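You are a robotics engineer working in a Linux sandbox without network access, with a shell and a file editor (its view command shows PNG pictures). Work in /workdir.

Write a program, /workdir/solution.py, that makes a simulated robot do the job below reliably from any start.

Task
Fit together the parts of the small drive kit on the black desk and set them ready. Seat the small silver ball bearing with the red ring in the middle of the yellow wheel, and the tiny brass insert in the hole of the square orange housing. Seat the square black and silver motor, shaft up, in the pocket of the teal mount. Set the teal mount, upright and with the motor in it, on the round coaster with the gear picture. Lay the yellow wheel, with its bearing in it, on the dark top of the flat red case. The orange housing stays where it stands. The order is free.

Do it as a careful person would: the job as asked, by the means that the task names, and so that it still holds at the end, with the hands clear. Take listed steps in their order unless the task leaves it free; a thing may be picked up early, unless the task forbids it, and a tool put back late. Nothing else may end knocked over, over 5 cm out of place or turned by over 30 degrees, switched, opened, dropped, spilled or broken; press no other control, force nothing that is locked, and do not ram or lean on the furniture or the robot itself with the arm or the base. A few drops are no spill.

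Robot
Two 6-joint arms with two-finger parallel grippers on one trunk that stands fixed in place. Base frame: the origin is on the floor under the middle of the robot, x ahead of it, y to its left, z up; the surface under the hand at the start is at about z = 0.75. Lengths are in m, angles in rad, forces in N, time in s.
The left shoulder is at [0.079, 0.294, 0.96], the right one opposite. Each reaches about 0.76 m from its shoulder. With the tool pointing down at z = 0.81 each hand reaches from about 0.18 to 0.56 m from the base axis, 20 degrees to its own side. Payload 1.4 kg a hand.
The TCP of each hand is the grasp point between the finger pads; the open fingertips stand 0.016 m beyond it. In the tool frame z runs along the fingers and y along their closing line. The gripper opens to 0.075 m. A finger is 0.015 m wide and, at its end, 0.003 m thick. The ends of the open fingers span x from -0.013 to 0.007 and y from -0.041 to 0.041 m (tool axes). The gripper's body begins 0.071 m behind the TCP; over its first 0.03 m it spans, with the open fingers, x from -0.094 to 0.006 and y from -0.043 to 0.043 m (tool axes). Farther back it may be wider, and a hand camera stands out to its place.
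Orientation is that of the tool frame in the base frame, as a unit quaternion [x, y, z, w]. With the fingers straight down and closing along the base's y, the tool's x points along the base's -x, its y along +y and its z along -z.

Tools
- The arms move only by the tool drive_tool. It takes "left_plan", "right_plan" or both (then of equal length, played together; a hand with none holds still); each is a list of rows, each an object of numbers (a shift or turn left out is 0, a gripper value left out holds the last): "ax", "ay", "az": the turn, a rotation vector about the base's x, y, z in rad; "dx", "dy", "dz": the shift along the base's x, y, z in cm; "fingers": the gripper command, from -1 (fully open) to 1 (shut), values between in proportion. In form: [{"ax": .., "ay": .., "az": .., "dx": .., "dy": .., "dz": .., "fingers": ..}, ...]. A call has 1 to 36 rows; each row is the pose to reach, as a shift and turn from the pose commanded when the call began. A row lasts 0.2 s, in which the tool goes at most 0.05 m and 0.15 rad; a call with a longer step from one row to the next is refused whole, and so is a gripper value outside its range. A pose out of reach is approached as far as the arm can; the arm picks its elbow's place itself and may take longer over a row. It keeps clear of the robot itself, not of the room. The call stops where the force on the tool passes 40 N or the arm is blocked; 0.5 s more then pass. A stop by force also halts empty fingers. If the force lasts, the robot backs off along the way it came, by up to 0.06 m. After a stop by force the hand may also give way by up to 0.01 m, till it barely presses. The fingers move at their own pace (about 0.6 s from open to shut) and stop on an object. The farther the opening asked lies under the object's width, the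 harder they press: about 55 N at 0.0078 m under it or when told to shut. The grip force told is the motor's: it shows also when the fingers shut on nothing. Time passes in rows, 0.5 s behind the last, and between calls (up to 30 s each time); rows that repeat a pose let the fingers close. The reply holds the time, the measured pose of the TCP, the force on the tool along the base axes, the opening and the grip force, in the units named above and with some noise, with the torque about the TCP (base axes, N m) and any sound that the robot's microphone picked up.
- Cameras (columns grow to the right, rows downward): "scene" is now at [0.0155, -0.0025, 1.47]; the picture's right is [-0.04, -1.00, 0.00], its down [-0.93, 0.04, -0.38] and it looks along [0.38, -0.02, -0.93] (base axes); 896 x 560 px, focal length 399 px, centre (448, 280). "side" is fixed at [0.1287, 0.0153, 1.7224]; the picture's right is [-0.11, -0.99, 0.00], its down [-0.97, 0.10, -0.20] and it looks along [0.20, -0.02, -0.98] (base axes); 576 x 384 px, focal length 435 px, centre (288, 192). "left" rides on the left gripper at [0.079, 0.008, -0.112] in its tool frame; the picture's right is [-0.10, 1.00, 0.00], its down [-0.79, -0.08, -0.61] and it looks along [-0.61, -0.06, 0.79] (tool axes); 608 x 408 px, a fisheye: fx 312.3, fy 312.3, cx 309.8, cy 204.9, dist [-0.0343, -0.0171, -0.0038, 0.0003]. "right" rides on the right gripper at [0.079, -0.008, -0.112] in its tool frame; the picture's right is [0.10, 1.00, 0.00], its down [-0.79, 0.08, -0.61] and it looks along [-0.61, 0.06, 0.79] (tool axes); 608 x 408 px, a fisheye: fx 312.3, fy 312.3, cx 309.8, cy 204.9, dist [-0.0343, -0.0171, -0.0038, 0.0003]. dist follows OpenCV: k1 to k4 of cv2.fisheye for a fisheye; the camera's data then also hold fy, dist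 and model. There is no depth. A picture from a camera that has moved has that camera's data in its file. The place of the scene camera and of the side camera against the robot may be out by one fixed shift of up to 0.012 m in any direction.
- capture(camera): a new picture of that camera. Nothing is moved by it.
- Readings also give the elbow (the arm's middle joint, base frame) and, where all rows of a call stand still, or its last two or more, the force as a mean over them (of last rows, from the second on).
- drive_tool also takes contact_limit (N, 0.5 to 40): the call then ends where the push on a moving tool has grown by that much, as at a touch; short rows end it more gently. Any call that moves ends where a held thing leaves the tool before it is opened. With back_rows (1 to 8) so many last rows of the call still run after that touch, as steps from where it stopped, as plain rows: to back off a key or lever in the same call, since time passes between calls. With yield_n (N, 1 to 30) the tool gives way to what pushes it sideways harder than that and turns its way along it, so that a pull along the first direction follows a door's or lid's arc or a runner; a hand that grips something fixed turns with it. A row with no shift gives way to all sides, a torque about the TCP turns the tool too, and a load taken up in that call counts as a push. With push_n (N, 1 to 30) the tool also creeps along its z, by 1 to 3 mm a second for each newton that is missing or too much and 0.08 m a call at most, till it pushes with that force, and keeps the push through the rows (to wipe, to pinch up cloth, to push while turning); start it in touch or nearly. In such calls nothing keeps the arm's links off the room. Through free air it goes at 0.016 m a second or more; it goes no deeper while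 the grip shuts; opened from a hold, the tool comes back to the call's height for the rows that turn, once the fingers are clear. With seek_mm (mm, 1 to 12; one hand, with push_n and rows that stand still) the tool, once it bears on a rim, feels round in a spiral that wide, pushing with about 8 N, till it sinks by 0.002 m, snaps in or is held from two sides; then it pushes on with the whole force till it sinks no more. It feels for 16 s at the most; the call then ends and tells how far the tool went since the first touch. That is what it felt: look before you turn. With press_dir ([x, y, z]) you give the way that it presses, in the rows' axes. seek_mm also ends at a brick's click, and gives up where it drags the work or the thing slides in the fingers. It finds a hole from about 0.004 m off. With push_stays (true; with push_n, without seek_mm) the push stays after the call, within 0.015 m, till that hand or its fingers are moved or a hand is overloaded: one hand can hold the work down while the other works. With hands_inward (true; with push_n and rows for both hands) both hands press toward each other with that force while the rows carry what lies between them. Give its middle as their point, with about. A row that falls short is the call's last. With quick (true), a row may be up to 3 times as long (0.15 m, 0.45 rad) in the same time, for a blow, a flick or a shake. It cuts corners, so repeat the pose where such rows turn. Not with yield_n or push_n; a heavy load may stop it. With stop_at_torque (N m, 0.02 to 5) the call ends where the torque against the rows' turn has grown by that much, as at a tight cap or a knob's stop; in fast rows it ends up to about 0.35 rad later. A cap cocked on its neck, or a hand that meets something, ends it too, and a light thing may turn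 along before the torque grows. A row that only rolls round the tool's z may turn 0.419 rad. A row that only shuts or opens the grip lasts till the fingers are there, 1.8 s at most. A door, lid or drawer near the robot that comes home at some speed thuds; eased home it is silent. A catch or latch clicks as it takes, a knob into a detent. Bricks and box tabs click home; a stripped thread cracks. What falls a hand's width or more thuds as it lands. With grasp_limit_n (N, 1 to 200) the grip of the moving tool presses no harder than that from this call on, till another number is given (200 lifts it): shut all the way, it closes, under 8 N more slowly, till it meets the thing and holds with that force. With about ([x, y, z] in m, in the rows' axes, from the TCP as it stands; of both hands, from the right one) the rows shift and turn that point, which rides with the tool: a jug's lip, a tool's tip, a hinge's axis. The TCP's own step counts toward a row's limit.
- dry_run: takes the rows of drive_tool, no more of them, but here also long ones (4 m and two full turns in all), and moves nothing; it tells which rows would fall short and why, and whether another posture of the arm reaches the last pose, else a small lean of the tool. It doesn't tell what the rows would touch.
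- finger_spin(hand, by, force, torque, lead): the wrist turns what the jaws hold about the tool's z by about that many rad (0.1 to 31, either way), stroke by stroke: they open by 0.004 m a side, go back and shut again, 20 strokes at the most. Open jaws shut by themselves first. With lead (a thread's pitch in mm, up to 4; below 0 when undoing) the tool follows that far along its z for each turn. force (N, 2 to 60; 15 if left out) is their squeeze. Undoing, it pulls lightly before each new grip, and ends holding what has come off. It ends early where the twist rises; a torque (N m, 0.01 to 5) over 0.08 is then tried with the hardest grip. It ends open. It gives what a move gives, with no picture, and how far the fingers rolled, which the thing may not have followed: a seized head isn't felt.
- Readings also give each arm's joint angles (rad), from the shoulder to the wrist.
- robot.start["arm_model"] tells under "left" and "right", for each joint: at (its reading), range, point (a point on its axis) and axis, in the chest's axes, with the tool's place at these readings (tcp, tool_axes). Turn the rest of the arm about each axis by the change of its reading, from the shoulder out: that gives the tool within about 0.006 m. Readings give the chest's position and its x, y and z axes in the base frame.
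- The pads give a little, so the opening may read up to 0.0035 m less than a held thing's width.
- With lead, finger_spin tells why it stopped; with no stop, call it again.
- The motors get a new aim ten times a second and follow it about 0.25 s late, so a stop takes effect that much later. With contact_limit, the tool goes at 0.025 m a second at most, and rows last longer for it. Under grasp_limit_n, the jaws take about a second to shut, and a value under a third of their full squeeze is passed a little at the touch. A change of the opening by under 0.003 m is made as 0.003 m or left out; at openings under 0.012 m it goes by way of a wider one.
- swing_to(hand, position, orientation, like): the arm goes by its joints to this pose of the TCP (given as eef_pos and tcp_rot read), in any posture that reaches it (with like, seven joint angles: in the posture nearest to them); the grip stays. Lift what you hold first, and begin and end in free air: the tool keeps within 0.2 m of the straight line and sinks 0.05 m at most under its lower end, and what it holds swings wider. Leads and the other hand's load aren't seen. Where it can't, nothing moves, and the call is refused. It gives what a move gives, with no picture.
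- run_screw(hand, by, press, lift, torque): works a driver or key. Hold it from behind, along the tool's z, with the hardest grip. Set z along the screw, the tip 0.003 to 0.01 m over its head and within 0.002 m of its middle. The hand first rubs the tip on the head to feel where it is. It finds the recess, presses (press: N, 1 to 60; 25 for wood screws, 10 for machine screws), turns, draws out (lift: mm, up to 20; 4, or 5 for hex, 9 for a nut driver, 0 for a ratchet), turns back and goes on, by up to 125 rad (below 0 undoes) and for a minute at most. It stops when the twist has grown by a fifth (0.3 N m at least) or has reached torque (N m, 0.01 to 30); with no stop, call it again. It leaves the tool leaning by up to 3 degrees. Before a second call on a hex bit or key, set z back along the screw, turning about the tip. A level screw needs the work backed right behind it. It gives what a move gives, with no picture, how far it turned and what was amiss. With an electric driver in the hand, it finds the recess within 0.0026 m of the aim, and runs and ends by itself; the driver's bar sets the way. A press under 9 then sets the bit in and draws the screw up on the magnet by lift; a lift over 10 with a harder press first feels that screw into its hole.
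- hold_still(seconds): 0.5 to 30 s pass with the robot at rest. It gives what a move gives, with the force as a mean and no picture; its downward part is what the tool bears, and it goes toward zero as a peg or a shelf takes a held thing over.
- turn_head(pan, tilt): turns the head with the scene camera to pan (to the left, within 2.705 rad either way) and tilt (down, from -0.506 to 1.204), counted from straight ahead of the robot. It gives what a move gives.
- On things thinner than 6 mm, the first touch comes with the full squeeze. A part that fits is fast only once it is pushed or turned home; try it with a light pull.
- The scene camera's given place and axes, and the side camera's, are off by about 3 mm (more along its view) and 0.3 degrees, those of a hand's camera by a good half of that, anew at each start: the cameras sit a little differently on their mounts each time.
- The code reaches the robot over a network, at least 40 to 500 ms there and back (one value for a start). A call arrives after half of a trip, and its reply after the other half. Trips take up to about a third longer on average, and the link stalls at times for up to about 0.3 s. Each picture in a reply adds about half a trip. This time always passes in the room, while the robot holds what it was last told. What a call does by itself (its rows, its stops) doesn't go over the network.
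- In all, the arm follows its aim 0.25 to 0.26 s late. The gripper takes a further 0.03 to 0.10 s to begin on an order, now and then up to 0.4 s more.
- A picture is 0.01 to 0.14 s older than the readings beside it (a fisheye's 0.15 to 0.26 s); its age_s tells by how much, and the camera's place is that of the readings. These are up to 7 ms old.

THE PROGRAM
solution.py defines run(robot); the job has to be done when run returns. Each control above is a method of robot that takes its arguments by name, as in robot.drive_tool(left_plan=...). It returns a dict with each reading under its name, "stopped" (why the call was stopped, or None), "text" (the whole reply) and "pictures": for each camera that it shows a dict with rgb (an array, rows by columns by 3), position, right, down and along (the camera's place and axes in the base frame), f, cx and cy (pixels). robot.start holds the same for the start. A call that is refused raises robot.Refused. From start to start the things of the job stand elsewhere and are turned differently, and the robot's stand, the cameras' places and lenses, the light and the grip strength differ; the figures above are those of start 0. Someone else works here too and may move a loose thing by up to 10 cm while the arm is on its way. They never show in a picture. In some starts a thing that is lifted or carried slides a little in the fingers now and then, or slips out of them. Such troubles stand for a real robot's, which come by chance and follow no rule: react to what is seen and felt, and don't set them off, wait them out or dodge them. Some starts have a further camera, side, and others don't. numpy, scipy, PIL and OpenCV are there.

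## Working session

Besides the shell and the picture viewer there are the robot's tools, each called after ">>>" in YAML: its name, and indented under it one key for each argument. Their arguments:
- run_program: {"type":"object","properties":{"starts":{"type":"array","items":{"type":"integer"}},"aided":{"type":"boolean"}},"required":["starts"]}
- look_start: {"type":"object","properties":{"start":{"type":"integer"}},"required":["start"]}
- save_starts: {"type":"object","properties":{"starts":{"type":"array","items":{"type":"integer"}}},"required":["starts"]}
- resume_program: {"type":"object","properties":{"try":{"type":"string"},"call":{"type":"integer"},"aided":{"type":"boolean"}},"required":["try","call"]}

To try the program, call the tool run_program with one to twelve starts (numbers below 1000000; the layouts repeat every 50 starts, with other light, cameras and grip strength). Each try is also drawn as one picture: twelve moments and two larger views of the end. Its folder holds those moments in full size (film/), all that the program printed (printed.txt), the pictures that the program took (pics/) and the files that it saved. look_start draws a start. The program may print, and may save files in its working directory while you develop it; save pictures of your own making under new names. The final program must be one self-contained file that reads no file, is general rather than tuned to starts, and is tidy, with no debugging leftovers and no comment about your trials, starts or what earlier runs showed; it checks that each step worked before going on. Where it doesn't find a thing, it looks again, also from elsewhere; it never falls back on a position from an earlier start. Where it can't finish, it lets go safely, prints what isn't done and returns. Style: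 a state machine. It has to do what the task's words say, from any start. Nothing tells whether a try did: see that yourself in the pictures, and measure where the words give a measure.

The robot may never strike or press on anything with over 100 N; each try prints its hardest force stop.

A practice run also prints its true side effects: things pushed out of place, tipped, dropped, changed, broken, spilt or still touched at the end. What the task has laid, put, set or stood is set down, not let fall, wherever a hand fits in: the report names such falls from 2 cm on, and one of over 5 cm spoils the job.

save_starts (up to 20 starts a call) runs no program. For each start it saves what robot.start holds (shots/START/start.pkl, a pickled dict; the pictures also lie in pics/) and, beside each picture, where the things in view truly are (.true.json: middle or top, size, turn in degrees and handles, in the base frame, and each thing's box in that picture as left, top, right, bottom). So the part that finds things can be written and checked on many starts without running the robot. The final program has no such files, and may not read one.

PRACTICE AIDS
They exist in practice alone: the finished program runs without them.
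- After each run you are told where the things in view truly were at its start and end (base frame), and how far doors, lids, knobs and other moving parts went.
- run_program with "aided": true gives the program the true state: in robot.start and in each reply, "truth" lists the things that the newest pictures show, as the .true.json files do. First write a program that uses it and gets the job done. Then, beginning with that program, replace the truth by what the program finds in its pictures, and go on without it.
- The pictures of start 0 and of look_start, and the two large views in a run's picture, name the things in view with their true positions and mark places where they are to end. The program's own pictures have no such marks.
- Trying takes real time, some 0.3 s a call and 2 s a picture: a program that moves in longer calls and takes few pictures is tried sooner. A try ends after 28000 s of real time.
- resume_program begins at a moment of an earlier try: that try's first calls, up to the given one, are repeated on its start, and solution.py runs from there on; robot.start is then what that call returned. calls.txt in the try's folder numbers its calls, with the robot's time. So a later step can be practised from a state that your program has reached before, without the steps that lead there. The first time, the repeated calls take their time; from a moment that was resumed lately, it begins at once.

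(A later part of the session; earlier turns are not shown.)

>>> run_program:
  starts: [141,202,205,211,219,223,228,233,238,244]
  aided: false

```text
start 141: the program ran to its end; ended at 349 s after 238 calls; force stops 0; side effects: none; picture: runs/037_start141/film.png
truly, at the start (base frame, m): ball bearing middle [0.522, 0.077, 0.753], turned 14.0 degrees; idler wheel middle [0.394, 0.096, 0.758], turned -58.0 degrees; sensor housing middle [0.425, 0.002, 0.762], turned -44.0 degrees; stepper motor middle [0.386, -0.253, 0.78], turned 89.0 degrees; motor mount middle [0.466, -0.147, 0.762], turned 146.0 degrees; coaster middle [0.6, -0.07, 0.754], turned 0.0 degrees; memory card case middle [0.643, 0.069, 0.76], turned -177.0 degrees; mouse mat middle [0.532, 0.37, 0.751], turned -48.0 degrees
truly, at the end (base frame, m): ball bearing middle [0.645, 0.07, 0.786], turned 14.0 degrees; idler wheel middle [0.644, 0.07, 0.778], turned -29.0 degrees; threaded insert middle [0.43, 0.005, 0.774], turned -84.0 degrees; sensor housing middle [0.428, 0.005, 0.762], turned -44.0 degrees; stepper motor middle [0.603, -0.069, 0.793], turned -164.0 degrees; motor mount middle [0.603, -0.069, 0.77], turned -164.0 degrees; coaster middle [0.6, -0.07, 0.754], turned 0.0 degrees; memory card case middle [0.643, 0.069, 0.76], turned -177.0 degrees; keyboard enter key middle [0.342, 0.658, 0.772], slid to -0.0 (shut 0.0, open 0.002); keyboard space key middle [0.2, 0.719, 0.772], slid to -0.0 (shut 0.0, open 0.002); keyboard middle [0.272, 0.71, 0.762], turned -41.0 degrees; mouse mat middle [0.532, 0.37, 0.751], turned -48.0 degrees; computer mouse middle [0.57, 0.41, 0.771], turned -40.0 degrees; small printer print head middle [0.61, -0.555, 0.778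], slid to 0.0 (shut -0.135, open 0.005)
truly, parts that move: keyboard enter key slides from 0 (shut) to 2 (open) mm: -0 at the start, -0 to -0 on the way, -0 at the end; keyboard escape key slides from 0 (shut) to 2 (open) mm: -0 at the start, -0 to -0 on the way, -0 at the end; small printer print head slides from -135 (shut) to 5 (open) mm: 0 at the start, 0 to 0 on the way, 0 at the end; keyboard space key slides from 0 (shut) to 2 (open) mm: -0 at the start, -0 to -0 on the way, -0 at the end; upright monitor power button slides from 0 (shut) to 2 (open) mm: -0 at the start, -0 to -0 on the way, -0 at the end; keyboard shift key slides from 0 (shut) to 2 (open) mm: -0 at the start, -0 to -0 on the way, -0 at the end; small printer bed slides from -10 (shut) to 120 (open) mm: -0 at the start, -0 to -0 on the way, -0 at the end; small printer arm slides from -112 (shut) to 80 (open) mm: -0.3 at the start, -0.3 to -0.3 on the way, -0.3 at the end
The kit is fitted together and set ready.

start 202: the program ran to its end; ended at 321 s after 245 calls; force stops 0; side effects: none; picture: runs/037_start202/film.png
truly, at the start (base frame, m): ball bearing middle [0.513, 0.125, 0.753], turned 58.0 degrees; idler wheel middle [0.366, 0.089, 0.758], turned 97.0 degrees; sensor housing middle [0.506, -0.099, 0.762], turned -98.0 degrees; stepper motor middle [0.493, -0.178, 0.78], turned -122.0 degrees; motor mount middle [0.465, 0.014, 0.762], turned 92.0 degrees; coaster middle [0.6, -0.07, 0.754], turned 0.0 degrees; memory card case middle [0.637, 0.087, 0.76], turned -179.0 degrees; keyboard enter key middle [0.342, 0.658, 0.772], slid to -0.0 (shut 0.0, open 0.002); keyboard escape key middle [0.368, 0.688, 0.772], slid to -0.0 (shut 0.0, open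 0.002); keyboard middle [0.272, 0.71, 0.762], turned -41.0 degrees; keyboard space key middle [0.2, 0.719, 0.772], slid to -0.0 (shut 0.0, open 0.002); mouse mat middle [0.532, 0.37, 0.751], turned -48.0 degrees; computer mouse middle [0.57, 0.41, 0.771], turned -40.0 degrees; keyboard shift key middle [0.133, 0.778, 0.772], slid to -0.0 (shut 0.0, open 0.002); moon lamp power button middle [0.738, -0.212, 0.806], slid to -0.0 (shut 0.0, open 0.002); moon lamp middle [0.785, -0.185, 0.893], turned -60.0 degrees
truly, at the end (base frame, m): ball bearing middle [0.639, 0.086, 0.786], turned -1.0 degrees; idler wheel middle [0.639, 0.087, 0.778], turned 127.0 degrees; threaded insert middle [0.507, -0.099, 0.774], turned 148.0 degrees; sensor housing middle [0.506, -0.099, 0.762], turned -97.0 degrees; stepper motor middle [0.604, -0.067, 0.793], turned 105.0 degrees; motor mount middle [0.604, -0.068, 0.77], turned 15.0 degrees; coaster middle [0.6, -0.07, 0.754], turned 0.0 degrees; memory card case middle [0.637, 0.087, 0.76], turned -179.0 degrees; keyboard space key middle [0.2, 0.719, 0.772], slid to -0.0 (shut 0.0, open 0.002); keyboard middle [0.272, 0.71, 0.762], turned -41.0 degrees; mouse mat middle [0.532, 0.37, 0.751], turned -48.0 degrees; computer mouse middle [0.57, 0.41, 0.771], turned -40.0 degrees; small printer print head middle [0.61, -0.555, 0.778], slid to 0.0 (shut -0.135, open 0.005)
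truly, parts that move: keyboard enter key slides from 0 (shut) to 2 (open) mm: -0 at the start, -0 to -0 on the way, -0 at the end; keyboard escape key slides from 0 (shut) to 2 (open) mm: -0 at the start, -0 to -0 on the way, -0 at the end; keyboard space key slides from 0 (shut) to 2 (open) mm: -0 at the start, -0 to -0 on the way, -0 at the end; keyboard shift key slides from 0 (shut) to 2 (open) mm: -0 at the start, -0 to -0 on the way, -0 at the end; moon lamp power button slides from 0 (shut) to 2 (open) mm: -0 at the start, -0 to -0 on the way, -0 at the end; small printer print head slides from -135 (shut) to 5 (open) mm: 0 at the start, 0 to 0 on the way, 0 at the end; upright monitor power button slides from 0 (shut) to 2 (open) mm: -0 at the start, -0 to -0 on the way, -0 at the end; small printer bed slides from -10 (shut) to 120 (open) mm: -0 at the start, -0 to -0 on the way, -0 at the end
The kit is fitted together and set ready.

start 205: the program ran to its end; ended at 337 s after 238 calls; force stops 0; side effects: none; picture: runs/037_start205/film.png
truly, at the start (base frame, m): ball bearing middle [0.488, 0.166, 0.753], turned -82.0 degrees; idler wheel middle [0.416, 0.115, 0.758], turned 45.0 degrees; sensor housing middle [0.496, -0.041, 0.762], turned -7.0 degrees; stepper motor middle [0.365, -0.163, 0.78], turned -171.0 degrees; motor mount middle [0.399, -0.011, 0.762], turned 176.0 degrees; coaster middle [0.6, -0.02, 0.754], turned 0.0 degrees; memory card case middle [0.621, 0.128, 0.76], turned 73.0 degrees; mouse mat middle [0.532, 0.42, 0.751], turned -48.0 degrees
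truly, at the end (base frame, m): ball bearing middle [0.628, 0.126, 0.786], turned -116.0 degrees; idler wheel middle [0.628, 0.126, 0.778], turned 72.0 degrees; sensor housing middle [0.498, -0.043, 0.762], turned -7.0 degrees; stepper motor middle [0.602, -0.019, 0.793], turned -149.0 degrees; motor mount middle [0.604, -0.019, 0.77], turned -150.0 degrees; coaster middle [0.601, -0.019, 0.754], turned 0.0 degrees; memory card case middle [0.621, 0.128, 0.76], turned 73.0 degrees; mouse mat middle [0.532, 0.42, 0.751], turned -48.0 degrees; keyboard enter key middle [0.342, 0.708, 0.772], slid to -0.0 (shut 0.0, open 0.002); computer mouse middle [0.57, 0.46, 0.771], turned -40.0 degrees; keyboard escape key middle [0.368, 0.738, 0.772], slid to -0.0 (shut 0.0, open 0.002); keyboard space key middle [0.2, 0.769, 0.772], slid to -0.0 (shut 0.0, open 0.002); keyboard middle [0.272, 0.76, 0.762], turned -41.0 degrees; small printer print head middle [0.61, -0.505, 0.778], slid to 0.0 (shut -0.135, open 0.005); small printer arm middle [0.631, -0.51, 0.777], slid to -0.0003 (shut -0.112, open 0.08)
truly, parts that move: keyboard enter key slides from 0 (shut) to 2 (open) mm: -0 at the start, -0 to -0 on the way, -0 at the end; keyboard escape key slides from 0 (shut) to 2 (open) mm: -0 at the start, -0 to -0 on the way, -0 at the end; keyboard space key slides from 0 (shut) to 2 (open) mm: -0 at the start, -0 to -0 on the way, -0 at the end; small printer print head slides from -135 (shut) to 5 (open) mm: 0 at the start, 0 to 0 on the way, 0 at the end; small printer arm slides from -112 (shut) to 80 (open) mm: -0.3 at the start, -0.3 to -0.3 on the way, -0.3 at the end; upright monitor power button slides from 0 (shut) to 2 (open) mm: -0 at the start, -0 to -0 on the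 way, -0 at the end; moon lamp power button slides from 0 (shut) to 2 (open) mm: -0 at the start, -0 to -0 on the way, -0 at the end; small printer bed slides from -10 (shut) to 120 (open) mm: -0 at the start, -0 to -0 on the way, -0 at the end
The kit is fitted together and set ready.

start 211: the program ran to its end; ended at 277 s after 209 calls; force stops 0; side effects: none; picture: runs/037_start211/film.png
truly, at the start (base frame, m): ball bearing middle [0.541, 0.202, 0.753], turned -95.0 degrees; idler wheel middle [0.46, 0.221, 0.758], turned 25.0 degrees; sensor housing middle [0.376, 0.121, 0.762], turned 85.0 degrees; stepper motor middle [0.373, -0.145, 0.78], turned 69.0 degrees; motor mount middle [0.41, -0.026, 0.762], turned -16.0 degrees; coaster middle [0.542, -0.071, 0.754], turned -63.0 degrees; memory card case middle [0.635, 0.159, 0.76], turned -78.0 degrees; mouse mat middle [0.532, 0.47, 0.751], turned -48.0 degrees; computer mouse middle [0.57, 0.51, 0.771], turned -40.0 degrees
truly, at the end (base frame, m): ball bearing middle [0.638, 0.156, 0.786], turned 159.0 degrees; idler wheel middle [0.637, 0.156, 0.778], turned 10.0 degrees; threaded insert middle [0.377, 0.12, 0.774], turned -33.0 degrees; sensor housing middle [0.376, 0.121, 0.762], turned 85.0 degrees; stepper motor middle [0.547, -0.068, 0.793], turned 120.0 degrees; motor mount middle [0.547, -0.069, 0.77], turned 30.0 degrees; coaster middle [0.542, -0.071, 0.754], turned -63.0 degrees; memory card case middle [0.635, 0.159, 0.76], turned -78.0 degrees; mouse mat middle [0.532, 0.47, 0.751], turned -48.0 degrees; computer mouse middle [0.57, 0.51, 0.771], turned -40.0 degrees; keyboard enter key middle [0.342, 0.758, 0.772], slid to -0.0 (shut 0.0, open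 0.002); small printer print head middle [0.61, -0.455, 0.778], slid to 0.0 (shut -0.135, open 0.005); small printer arm middle [0.631, -0.46, 0.777], slid to -0.0003 (shut -0.112, open 0.08); keyboard escape key middle [0.368, 0.788, 0.772], slid to -0.0 (shut 0.0, open 0.002)
truly, parts that move: keyboard enter key slides from 0 (shut) to 2 (open) mm: -0 at the start, -0 to -0 on the way, -0 at the end; keyboard escape key slides from 0 (shut) to 2 (open) mm: -0 at the start, -0 to -0 on the way, -0 at the end; keyboard space key slides from 0 (shut) to 2 (open) mm: -0 at the start, -0 to -0 on the way, -0 at the end; small printer print head slides from -135 (shut) to 5 (open) mm: 0 at the start, 0 to 0 on the way, 0 at the end; small printer arm slides from -112 (shut) to 80 (open) mm: -0.3 at the start, -0.3 to -0.3 on the way, -0.3 at the end; upright monitor power button slides from 0 (shut) to 2 (open) mm: -0 at the start, -0 to -0 on the way, -0 at the end; moon lamp power button slides from 0 (shut) to 2 (open) mm: -0 at the start, -0 to -0 on the way, -0 at the end; small printer bed slides from -10 (shut) to 120 (open) mm: -0 at the start, -0 to -0 on the way, -0 at the end
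The kit is fitted together and set ready.

start 219: the program ran to its end; ended at 324 s after 248 calls; force stops 0; side effects: none; picture: runs/037_start219/film.png
truly, at the start (base frame, m): ball bearing middle [0.518, 0.058, 0.753], turned -34.0 degrees; idler wheel middle [0.382, 0.12, 0.758], turned -172.0 degrees; threaded insert middle [0.457, -0.024, 0.754], turned -48.0 degrees; sensor housing middle [0.375, 0.004, 0.762], turned 26.0 degrees; stepper motor middle [0.499, -0.111, 0.78], turned 154.0 degrees; motor mount middle [0.391, -0.167, 0.762], turned 83.0 degrees; coaster middle [0.6, -0.07, 0.754], turned 0.0 degrees; memory card case middle [0.644, 0.077, 0.76], turned -86.0 degrees; mouse mat middle [0.532, 0.37, 0.751], turned -48.0 degrees; computer mouse middle [0.57, 0.41, 0.771], turned -40.0 degrees
truly, at the end (base frame, m): ball bearing middle [0.643, 0.076, 0.786], turned -108.0 degrees; idler wheel middle [0.644, 0.077, 0.778], turned -141.0 degrees; threaded insert middle [0.376, 0.002, 0.774], turned 28.0 degrees; sensor housing middle [0.376, 0.003, 0.762], turned 27.0 degrees; stepper motor middle [0.604, -0.068, 0.793], turned 103.0 degrees; motor mount middle [0.603, -0.068, 0.77], turned 15.0 degrees; coaster middle [0.6, -0.07, 0.754], turned 0.0 degrees; memory card case middle [0.644, 0.077, 0.76], turned -86.0 degrees; keyboard enter key middle [0.342, 0.658, 0.772], slid to -0.0 (shut 0.0, open 0.002); keyboard escape key middle [0.368, 0.688, 0.772], slid to -0.0 (shut 0.0, open 0.002); mouse mat middle [0.532, 0.37, 0.751], turned -48.0 degrees; keyboard middle [0.272, 0.71, 0.762], turned -41.0 degrees; keyboard space key middle [0.2, 0.719, 0.772], slid to -0.0 (shut 0.0, open 0.002); computer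 mouse middle [0.57, 0.41, 0.771], turned -40.0 degrees; keyboard shift key middle [0.133, 0.778, 0.772], slid to -0.0 (shut 0.0, open 0.002); small printer print head middle [0.61, -0.555, 0.778], slid to 0.0 (shut -0.135, open 0.005)
truly, parts that move: keyboard enter key slides from 0 (shut) to 2 (open) mm: -0 at the start, -0 to -0 on the way, -0 at the end; keyboard escape key slides from 0 (shut) to 2 (open) mm: -0 at the start, -0 to -0 on the way, -0 at the end; keyboard space key slides from 0 (shut) to 2 (open) mm: -0 at the start, -0 to -0 on the way, -0 at the end; keyboard shift key slides from 0 (shut) to 2 (open) mm: -0 at the start, -0 to -0 on the way, -0 at the end; small printer print head slides from -135 (shut) to 5 (open) mm: 0 at the start, 0 to 0 on the way, 0 at the end; small printer arm slides from -112 (shut) to 80 (open) mm: -0.3 at the start, -0.3 to -0.3 on the way, -0.3 at the end; upright monitor power button slides from 0 (shut) to 2 (open) mm: -0 at the start, -0 to -0 on the way, -0 at the end; moon lamp power button slides from 0 (shut) to 2 (open) mm: -0 at the start, -0 to -0 on the way, -0 at the end
The kit is fitted together and set ready.

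start 223: the program ran to its end; ended at 381 s after 228 calls; force stops 0; side effects: none; picture: runs/037_start223/film.png
truly, at the start (base frame, m): ball bearing middle [0.441, 0.108, 0.753], turned 158.0 degrees; idler wheel middle [0.345, 0.112, 0.758], turned -30.0 degrees; threaded insert middle [0.47, 0.05, 0.754], turned 49.0 degrees; sensor housing middle [0.345, 0.023, 0.762], turned 170.0 degrees; stepper motor middle [0.398, -0.151, 0.78], turned -78.0 degrees; motor mount middle [0.373, -0.071, 0.762], turned 160.0 degrees; coaster middle [0.55, -0.07, 0.754], turned 0.0 degrees; memory card case middle [0.568, 0.061, 0.76], turned 138.0 degrees; keyboard enter key middle [0.292, 0.658, 0.772], slid to -0.0 (shut 0.0, open 0.002); keyboard escape key middle [0.318, 0.688, 0.772], slid to -0.0 (shut 0.0, open 0.002); mouse mat middle [0.482, 0.37, 0.751], turned -48.0 degrees; keyboard middle [0.222, 0.71, 0.762], turned -41.0 degrees; computer mouse middle [0.52, 0.41, 0.771], turned -40.0 degrees; keyboard space key middle [0.15, 0.719, 0.772], slid to -0.0 (shut 0.0, open 0.002); wide monitor power button middle [0.647, 0.521, 0.924], slid to -0.0 (shut 0.0, open 0.002); keyboard shift key middle [0.083, 0.778, 0.772], slid to -0.0 (shut 0.0, open 0.002)
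truly, at the end (base frame, m): ball bearing middle [0.574, 0.059, 0.786], turned 173.0 degrees; idler wheel middle [0.573, 0.06, 0.778], turned -14.0 degrees; threaded insert middle [0.345, 0.025, 0.774], turned 77.0 degrees; sensor housing middle [0.347, 0.025, 0.762], turned 170.0 degrees; stepper motor middle [0.55, -0.07, 0.793], turned -60.0 degrees; motor mount middle [0.551, -0.07, 0.77], turned -150.0 degrees; coaster middle [0.55, -0.07, 0.754], turned 0.0 degrees; memory card case middle [0.568, 0.061, 0.76], turned 138.0 degrees; keyboard enter key middle [0.292, 0.658, 0.772], slid to -0.0 (shut 0.0, open 0.002); mouse mat middle [0.482, 0.37, 0.751], turned -48.0 degrees; computer mouse middle [0.52, 0.41, 0.771], turned -40.0 degrees; keyboard escape key middle [0.318, 0.688, 0.772], slid to -0.0 (shut 0.0, open 0.002); keyboard middle [0.222, 0.71, 0.762], turned -41.0 degrees; keyboard space key middle [0.15, 0.719, 0.772], slid to -0.0 (shut 0.0, open 0.002); small printer print head middle [0.56, -0.555, 0.778], slid to 0.0 (shut -0.135, open 0.005); small printer arm middle [0.581, -0.56, 0.777], slid to -0.0003 (shut -0.112, open 0.08)
truly, parts that move: keyboard enter key slides from 0 (shut) to 2 (open) mm: -0 at the start, -0 to -0 on the way, -0 at the end; keyboard escape key slides from 0 (shut) to 2 (open) mm: -0 at the start, -0 to -0 on the way, -0 at the end; keyboard space key slides from 0 (shut) to 2 (open) mm: -0 at the start, -0 to -0 on the way, -0 at the end; wide monitor power button slides from 0 (shut) to 2 (open) mm: -0 at the start, -0 to -0 on the way, -0 at the end; keyboard shift key slides from 0 (shut) to 2 (open) mm: -0 at the start, -0 to -0 on the way, -0 at the end; small printer print head slides from -135 (shut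) to 5 (open) mm: 0 at the start, 0 to 0 on the way, 0 at the end; moon lamp power button slides from 0 (shut) to 2 (open) mm: -0 at the start, -0 to -0 on the way, -0 at the end; small printer arm slides from -112 (shut) to 80 (open) mm: -0.3 at the start, -0.3 to -0.3 on the way, -0.3 at the end
The kit is fitted together and set ready.

start 228: the program ran to its end; ended at 490 s after 362 calls; force stops 0; side effects: none; picture: runs/037_start228/film.png
truly, at the start (base frame, m): ball bearing middle [0.538, 0.123, 0.753], turned 105.0 degrees; idler wheel middle [0.361, 0.157, 0.758], turned 28.0 degrees; sensor housing middle [0.462, 0.074, 0.762], turned -63.0 degrees; stepper motor middle [0.499, -0.113, 0.78], turned -1.0 degrees; motor mount middle [0.39, -0.088, 0.762], turned 163.0 degrees; coaster middle [0.6, -0.02, 0.754], turned 0.0 degrees; memory card case middle [0.626, 0.126, 0.76], turned 69.0 degrees; mouse mat middle [0.532, 0.42, 0.751], turned -48.0 degrees
truly, at the end (base frame, m): ball bearing middle [0.628, 0.125, 0.786], turned -136.0 degrees; idler wheel middle [0.629, 0.127, 0.778], turned 58.0 degrees; threaded insert middle [0.465, 0.072, 0.774], turned -175.0 degrees; sensor housing middle [0.464, 0.072, 0.762], turned -59.0 degrees; stepper motor middle [0.6, -0.019, 0.793], turned 31.0 degrees; motor mount middle [0.601, -0.02, 0.77], turned -150.0 degrees; coaster middle [0.6, -0.02, 0.754], turned 0.0 degrees; memory card case middle [0.626, 0.126, 0.76], turned 69.0 degrees; mouse mat middle [0.532, 0.42, 0.751], turned -48.0 degrees; keyboard enter key middle [0.342, 0.708, 0.772], slid to -0.0 (shut 0.0, open 0.002); computer mouse middle [0.57, 0.46, 0.771], turned -40.0 degrees; keyboard escape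 key middle [0.368, 0.738, 0.772], slid to -0.0 (shut 0.0, open 0.002); keyboard middle [0.272, 0.76, 0.762], turned -41.0 degrees; keyboard space key middle [0.2, 0.769, 0.772], slid to -0.0 (shut 0.0, open 0.002); small printer print head middle [0.61, -0.505, 0.778], slid to 0.0 (shut -0.135, open 0.005); small printer arm middle [0.631, -0.51, 0.777], slid to -0.0003 (shut -0.112, open 0.08)
truly, parts that move: keyboard enter key slides from 0 (shut) to 2 (open) mm: -0 at the start, -0 to -0 on the way, -0 at the end; keyboard escape key slides from 0 (shut) to 2 (open) mm: -0 at the start, -0 to -0 on the way, -0 at the end; keyboard space key slides from 0 (shut) to 2 (open) mm: -0 at the start, -0 to -0 on the way, -0 at the end; small printer print head slides from -135 (shut) to 5 (open) mm: 0 at the start, 0 to 0 on the way, 0 at the end; small printer arm slides from -112 (shut) to 80 (open) mm: -0.3 at the start, -0.3 to -0.3 on the way, -0.3 at the end; moon lamp power button slides from 0 (shut) to 2 (open) mm: -0 at the start, -0 to -0 on the way, -0 at the end; upright monitor power button slides from 0 (shut) to 2 (open) mm: -0 at the start, -0 to -0 on the way, -0 at the end
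The kit is fitted together and set ready.

start 233: the program ran to its end; ended at 309 s after 209 calls; force stops 0; side effects: none; picture: runs/037_start233/film.png
truly, at the start (base frame, m): ball bearing middle [0.402, 0.119, 0.753], turned 100.0 degrees; idler wheel middle [0.286, 0.154, 0.758], turned 136.0 degrees; sensor housing middle [0.267, 0.074, 0.762], turned 38.0 degrees; stepper motor middle [0.448, -0.139, 0.78], turned -79.0 degrees; motor mount middle [0.345, -0.149, 0.762], turned 154.0 degrees; coaster middle [0.412, -0.029, 0.754], turned 88.0 degrees; memory card case middle [0.502, 0.131, 0.76], turned 84.0 degrees; mouse mat middle [0.432, 0.42, 0.751], turned -48.0 degrees; computer mouse middle [0.47, 0.46, 0.771], turned -40.0 degrees; marker pen middle [0.678, 0.077, 0.845], turned 0.0 degrees; marker pen middle [0.678, 0.043, 0.835], turned 0.0 degrees; marker pen middle [0.712, 0.077, 0.85], turned 0.0 degrees; upright monitor power button middle [0.72, 0.208, 0.809], slid to -0.0 (shut 0.0, open 0.002); pen cup middle [0.695, 0.06, 0.802], turned 0.0 degrees; marker pen middle [0.712, 0.043, 0.84], turned 0.0 degrees; moon lamp power button middle [0.638, -0.162, 0.806], slid to -0.0 (shut 0.0, open 0.002)
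truly, at the end (base frame, m): ball bearing middle [0.503, 0.131, 0.786], turned 132.0 degrees; idler wheel middle [0.503, 0.132, 0.778], turned 168.0 degrees; threaded insert middle [0.266, 0.075, 0.774], turned 120.0 degrees; sensor housing middle [0.267, 0.074, 0.762], turned 38.0 degrees; stepper motor middle [0.414, -0.029, 0.793], turned -61.0 degrees; motor mount middle [0.412, -0.028, 0.77], turned -151.0 degrees; coaster middle [0.412, -0.029, 0.754], turned 88.0 degrees; memory card case middle [0.502, 0.131, 0.76], turned 85.0 degrees; mouse mat middle [0.432, 0.42, 0.751], turned -48.0 degrees; computer mouse middle [0.47, 0.46, 0.771], turned -40.0 degrees; small printer print head middle [0.51, -0.505, 0.778], slid to 0.0 (shut -0.135, open 0.005); keyboard enter key middle [0.242, 0.708, 0.772], slid to -0.0 (shut 0.0, open 0.002); small printer arm middle [0.531, -0.51, 0.777], slid to -0.0003 (shut -0.112, open 0.08); wide monitor power button middle [0.597, 0.571, 0.924], slid to -0.0 (shut 0.0, open 0.002); round sign middle [0.45, -0.435, 0.626], turned -90.0 degrees; keyboard middle [0.172, 0.76, 0.762], turned -41.0 degrees
truly, parts that move: upright monitor power button slides from 0 (shut) to 2 (open) mm: -0 at the start, -0 to -0 on the way, -0 at the end; moon lamp power button slides from 0 (shut) to 2 (open) mm: -0 at the start, -0 to -0 on the way, -0 at the end; keyboard enter key slides from 0 (shut) to 2 (open) mm: -0 at the start, -0 to -0 on the way, -0 at the end; keyboard escape key slides from 0 (shut) to 2 (open) mm: -0 at the start, -0 to -0 on the way, -0 at the end; wide monitor power button slides from 0 (shut) to 2 (open) mm: -0 at the start, -0 to -0 on the way, -0 at the end; small printer print head slides from -135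 (shut) to 5 (open) mm: 0 at the start, 0 to 0 on the way, 0 at the end; small printer arm slides from -112 (shut) to 80 (open) mm: -0.3 at the start, -0.3 to -0.3 on the way, -0.3 at the end; small printer bed slides from -10 (shut) to 120 (open) mm: -0 at the start, -0 to -0 on the way, -0 at the end
The kit is fitted together and set ready.

start 238: the program ran to its end; ended at 311 s after 236 calls; force stops 0; side effects: none; picture: runs/037_start238/film.png
truly, at the start (base frame, m): ball bearing middle [0.49, 0.056, 0.753], turned 19.0 degrees; idler wheel middle [0.426, 0.128, 0.758], turned 0.0 degrees; sensor housing middle [0.408, 0.0, 0.762], turned -12.0 degrees; stepper motor middle [0.574, -0.17, 0.78], turned -102.0 degrees; motor mount middle [0.482, -0.212, 0.762], turned -118.0 degrees; coaster middle [0.6, -0.07, 0.754], turned 0.0 degrees; memory card case middle [0.624, 0.086, 0.76], turned 84.0 degrees; moon lamp middle [0.785, -0.185, 0.893], turned -60.0 degrees
truly, at the end (base frame, m): ball bearing middle [0.628, 0.086, 0.786], turned 110.0 degrees; idler wheel middle [0.628, 0.085, 0.778], turned 17.0 degrees; threaded insert middle [0.406, -0.001, 0.774], turned 18.0 degrees; sensor housing middle [0.407, -0.001, 0.762], turned -12.0 degrees; stepper motor middle [0.604, -0.067, 0.793], turned -150.0 degrees; motor mount middle [0.604, -0.068, 0.77], turned -151.0 degrees; coaster middle [0.6, -0.07, 0.754], turned 0.0 degrees; memory card case middle [0.624, 0.086, 0.76], turned 84.0 degrees; keyboard enter key middle [0.342, 0.658, 0.772], slid to -0.0 (shut 0.0, open 0.002); keyboard escape key middle [0.368, 0.688, 0.772], slid to -0.0 (shut 0.0, open 0.002); mouse mat middle [0.532, 0.37, 0.751], turned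 -48.0 degrees; keyboard middle [0.272, 0.71, 0.762], turned -41.0 degrees; keyboard space key middle [0.2, 0.719, 0.772], slid to -0.0 (shut 0.0, open 0.002); computer mouse middle [0.57, 0.41, 0.771], turned -40.0 degrees; small printer print head middle [0.61, -0.555, 0.778], slid to 0.0 (shut -0.135, open 0.005); keyboard shift key middle [0.133, 0.778, 0.772], slid to -0.0 (shut 0.0, open 0.002)
truly, parts that move: keyboard enter key slides from 0 (shut) to 2 (open) mm: -0 at the start, -0 to -0 on the way, -0 at the end; keyboard escape key slides from 0 (shut) to 2 (open) mm: -0 at the start, -0 to -0 on the way, -0 at the end; keyboard space key slides from 0 (shut) to 2 (open) mm: -0 at the start, -0 to -0 on the way, -0 at the end; small printer print head slides from -135 (shut) to 5 (open) mm: 0 at the start, 0 to 0 on the way, 0 at the end; moon lamp power button slides from 0 (shut) to 2 (open) mm: -0 at the start, -0 to -0 on the way, -0 at the end; upright monitor power button slides from 0 (shut) to 2 (open) mm: -0 at the start, -0 to -0 on the way, -0 at the end; small printer bed slides from -10 (shut) to 120 (open) mm: -0 at the start, -0 to -0 on the way, -0 at the end; small printer arm slides from -112 (shut) to 80 (open) mm: -0.3 at the start, -0.3 to -0.3 on the way, -0.3 at the end
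The kit is fitted together and set ready.

start 244: the program ran to its end; ended at 296 s after 222 calls; force stops 0; side effects: none; picture: runs/037_start244/film.png
truly, at the start (base frame, m): ball bearing middle [0.498, 0.066, 0.753], turned 44.0 degrees; idler wheel middle [0.417, 0.171, 0.758], turned 98.0 degrees; sensor housing middle [0.368, 0.064, 0.762], turned 28.0 degrees; stepper motor middle [0.437, -0.128, 0.78], turned -38.0 degrees; motor mount middle [0.509, -0.014, 0.762], turned 178.0 degrees; coaster middle [0.539, -0.115, 0.754], turned 10.0 degrees; memory card case middle [0.639, 0.154, 0.76], turned -179.0 degrees; mouse mat middle [0.532, 0.42, 0.751], turned -48.0 degrees; computer mouse middle [0.57, 0.46, 0.771], turned -40.0 degrees
truly, at the end (base frame, m): ball bearing middle [0.642, 0.154, 0.786], turned 150.0 degrees; idler wheel middle [0.641, 0.154, 0.778], turned 129.0 degrees; threaded insert middle [0.371, 0.066, 0.774], turned -54.0 degrees; sensor housing middle [0.37, 0.066, 0.762], turned 28.0 degrees; stepper motor middle [0.543, -0.116, 0.793], turned -74.0 degrees; motor mount middle [0.545, -0.115, 0.77], turned -165.0 degrees; coaster middle [0.54, -0.116, 0.754], turned 10.0 degrees; memory card case middle [0.639, 0.154, 0.76], turned -179.0 degrees; mouse mat middle [0.532, 0.42, 0.751], turned -48.0 degrees; keyboard enter key middle [0.342, 0.708, 0.772], slid to -0.0 (shut 0.0, open 0.002); computer mouse middle [0.57, 0.46, 0.771], turned -40.0 degrees; keyboard escape key middle [0.368, 0.738, 0.772], slid to -0.0 (shut 0.0, open 0.002); keyboard middle [0.272, 0.76, 0.762], turned -41.0 degrees; keyboard space key middle [0.2, 0.769, 0.772], slid to -0.0 (shut 0.0, open 0.002); small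 printer print head middle [0.61, -0.505, 0.778], slid to 0.0 (shut -0.135, open 0.005); small printer arm middle [0.631, -0.51, 0.777], slid to -0.0003 (shut -0.112, open 0.08)
truly, parts that move: keyboard enter key slides from 0 (shut) to 2 (open) mm: -0 at the start, -0 to -0 on the way, -0 at the end; keyboard escape key slides from 0 (shut) to 2 (open) mm: -0 at the start, -0 to -0 on the way, -0 at the end; keyboard space key slides from 0 (shut) to 2 (open) mm: -0 at the start, -0 to -0 on the way, -0 at the end; small printer print head slides from -135 (shut) to 5 (open) mm: 0 at the start, 0 to 0 on the way, 0 at the end; small printer arm slides from -112 (shut) to 80 (open) mm: -0.3 at the start, -0.3 to -0.3 on the way, -0.3 at the end; moon lamp power button slides from 0 (shut) to 2 (open) mm: -0 at the start, -0 to -0 on the way, -0 at the end; upright monitor power button slides from 0 (shut) to 2 (open) mm: -0 at the start, -0 to -0 on the way, -0 at the end; small printer bed slides from -10 (shut) to 120 (open) mm: -0 at the start, -0 to -0 on the way, -0 at the end
The kit is fitted together and set ready.
```

```bash
cd /workdir && cmp solution.py final_037.py && ls runs | tail -15 && ls runs/037_start205 && cat runs/037_start205/printed.txt | tail -30 && ls runs/037_start205/film && cat pic2.py | head -50
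```

```text
035_start87
035_start91
036_start4
036_start72
036_start77
037_start141
037_start202
037_start205
037_start211
037_start219
037_start223
037_start228
037_start233
037_start238
037_start244
calls.txt
film
film.png
pics
printed.txt
solution.py
The kit is fitted together and set ready.
00_0s.png
01_22s.png
02_42s.png
03_71s.png
04_92s.png
05_115s.png
06_140s.png
07_173s.png
08_211s.png
09_258s.png
10_297s.png
11_337s.png
"""pic2.py RUN k,k [cols] [crop]: pictures from a run's pics folder"""
import sys,glob,cv2; from z import *
ims=[]
for k in sys.argv[2].split(','):
    f=glob.glob(f'runs/{sys.argv[1]}/pics/{int(k):03d}_*.png')[0]; im=cv2.imread(f)
    if 'scene' in f: im=im[90:90+340,200:200+506]
    elif len(sys.argv)>4: im=im[60:290,150:490]
    im=cv2.resize(im,(456,306)); cv2.putText(im,k,(4,18),0,.6,(255,255,255),1); ims.append(im)
grid(ims,int(sys.argv[3]) if len(sys.argv)>3 else 3,'v/a.png')
```

```bash
cd /workdir && for s in 141 202 205 211 219 223 228 233 238 244; do echo "== $s"; wc -l runs/037_start$s/calls.txt; cat runs/037_start$s/printed.txt | tail -8; done
```

```text
== 141
238 runs/037_start141/calls.txt
The kit is fitted together and set ready.
== 202
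245 runs/037_start202/calls.txt
The kit is fitted together and set ready.
== 205
238 runs/037_start205/calls.txt
The kit is fitted together and set ready.
== 211
209 runs/037_start211/calls.txt
The kit is fitted together and set ready.
== 219
248 runs/037_start219/calls.txt
The kit is fitted together and set ready.
== 223
228 runs/037_start223/calls.txt
The kit is fitted together and set ready.
== 228
362 runs/037_start228/calls.txt
The kit is fitted together and set ready.
== 233
209 runs/037_start233/calls.txt
The kit is fitted together and set ready.
== 238
236 runs/037_start238/calls.txt
The kit is fitted together and set ready.
== 244
222 runs/037_start244/calls.txt
The kit is fitted together and set ready.
```

View /workdir/runs/037_start205/film.png

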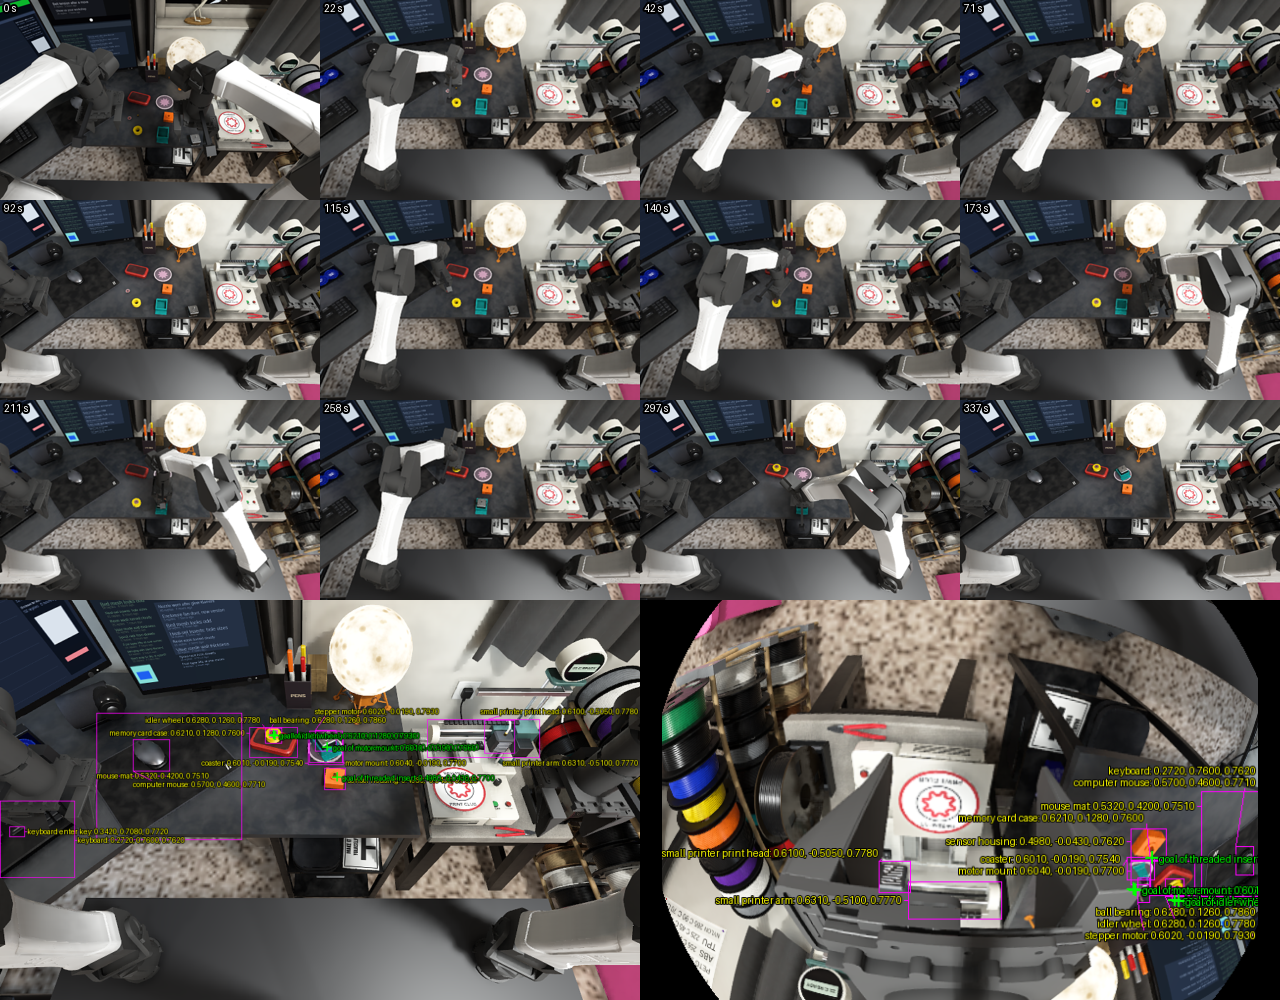

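```bash
cd /workdir && ls runs/037_start205/pics | tr '\n' ' ' ; cat q22.py
```

```text
000_left.json 000_left.png 000_right.json 000_right.png 000_scene.json 000_scene.png 000_side.json 000_side.png 005_scene.json 005_scene.png 008_left.json 008_left.png 011_left.json 011_left.png 014_left.json 014_left.png 016_left.json 016_left.png 018_left.json 018_left.png 021_left.json 021_left.png 022_scene.json 022_scene.png 026_left.json 026_left.png 028_left.json 028_left.png 030_left.json 030_left.png 036_left.json 036_left.png 039_left.json 039_left.png 041_left.json 041_left.png 043_left.json 043_left.png 049_left.json 049_left.png 052_left.json 052_left.png 054_left.json 054_left.png 056_left.json 056_left.png 059_left.json 059_left.png 065_left.json 065_left.png 072_right.json 072_right.png 075_scene.json 075_scene.png 077_left.json 077_left.png 081_left.json 081_left.png 085_left.json 085_left.png 091_left.json 091_left.png 093_left.json 093_left.png 096_left.json 096_left.png 099_left.json 099_left.png 101_left.json 101_left.png 102_scene.json 102_scene.png 106_left.json 106_left.png 108_left.json 108_left.png 110_left.json 110_left.png 117_left.json 117_left.png 119_left.json 119_left.png 122_left.json 122_left.png 124_left.json 124_left.png 130_left.json 130_left.png 135_left.json 135_left.png 139_left.json 139_left.png 141_scene.json 141_scene.png 143_right.json 143_right.png 146_right.json 146_right.png 149_right.json 149_right.png 151_right.json 151_right.png 153_right.json 153_right.png 155_right.json 155_right.png 156_scene.json 156_scene.png 165_right.json 165_right.png 167_right.json 167_right.png 169_right.json 169_right.png 173_right.json 173_right.png 175_right.json 175_right.png 178_right.json 178_right.png 188_right.json 188_right.png 191_right.json 191_right.png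 194_scene.json 194_scene.png 196_left.json 196_left.png 199_left.json 199_left.png 201_left.json 201_left.png 204_left.json 204_left.png 206_left.json 206_left.png 208_left.json 208_left.png 209_scene.json 209_scene.png 212_left.json 212_left.png 214_left.json 214_left.png 222_left.json 222_left.png 225_left.json 225_left.png 228_scene.json 228_scene.png 230_right.json 230_right.png 234_right.json 234_right.png 236_right.json 236_right.png 239_right.json 239_right.png 241_right.json 241_right.png 244_right.json 244_right.png 245_scene.json 245_scene.png 255_right.json 255_right.png 258_right.json 258_right.png 260_right.json 260_right.png 266_right.json 266_right.png 270_right.json 270_right.png 272_scene.json 272_scene.png """q22.py RUNDIR a b: TCP poses from the pictures of a run without log"""
import sys,glob,json,numpy as np
from prog import *
d=sys.argv[1]; a,b=int(sys.argv[2]),int(sys.argv[3])
T={int(l.split()[0]):l.split()[1] for l in open(d+'/calls.txt') if l[0].isdigit()}
for f in sorted(glob.glob(d+'/pics/*.json')):
    k,c=f.split('/')[-1][:-5].split('_'); k=int(k)
    if not a<=k<=b: continue
    if c not in SIDES: print(k,T.get(k-1),c); continue
    j=json.load(open(f)); R=np.array([j[x] for x in('right','down','along')]).T; s=1 if c=='right' else -1
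    Rm=np.array([[.1*s,1,0],[-.79,.08*s,-.61],[-.61,.06*s,.79]]).T; Rt=R@np.linalg.inv(Rm); p=np.array(j['position'])-Rt@CAMERA_PLACES[c]
    print(k,T.get(k-1),c,(1000*(p+Rt@TIP)).round(0),'tilt',np.degrees(np.arccos(min(1,-Rt[2,2]))).round(0),'head',np.degrees(math.atan2(-Rt[0,1],Rt[1,1])).round(0))
```

```bash
cd /workdir && export OMP_NUM_THREADS=1 OPENBLAS_NUM_THREADS=1 && timeout 100 python pic2.py 037_start205 21,30,43,54,59,65,72,230,270 3 && timeout 100 python q22.py runs/037_start205 0 80
```

```text
0 None left [ 275.  186. 1015.] tilt 0.0 head 0.0
0 None right [ 253.  -96. 1004.] tilt 0.0 head 0.0
0 None scene
0 None side
5 9.1 scene
8 18.0 left [504. 136. 834.] tilt 20.0 head -3.0
11 22.0 left [508. 130. 786.] tilt 20.0 head -2.0
14 23.9 left [509. 129. 762.] tilt 21.0 head -3.0
16 25.2 left [510. 130. 751.] tilt 21.0 head -2.0
18 27.4 left [510. 131. 750.] tilt 21.0 head -2.0
21 36.7 left [510. 131. 760.] tilt 21.0 head -2.0
22 36.9 scene
26 40.4 left [500. -38. 789.] tilt 21.0 head -47.0
28 43.8 left [502. -36. 784.] tilt 21.0 head -47.0
30 46.2 left [504. -33. 782.] tilt 21.0 head -47.0
36 51.6 left [508. -30. 775.] tilt 21.0 head -47.0
39 55.4 left [506. -27. 780.] tilt 21.0 head -47.0
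41 57.9 left [503. -32. 783.] tilt 21.0 head -47.0
43 59.7 left [503. -36. 782.] tilt 22.0 head -47.0
49 65.4 left [505. -39. 775.] tilt 23.0 head -48.0
52 68.2 left [505. -38. 783.] tilt 23.0 head -48.0
54 71.1 left [505. -38. 786.] tilt 22.0 head -47.0
56 73.6 left [504. -35. 781.] tilt 22.0 head -47.0
59 86.0 left [505. -34. 772.] tilt 21.0 head -47.0
65 97.7 left [504. -35. 786.] tilt 21.0 head -47.0
72 106.1 right [539. -63. 844.] tilt 21.0 head 1.0
75 109.0 scene
77 110.8 left [489. 175. 849.] tilt 1.0 head 28.0
```

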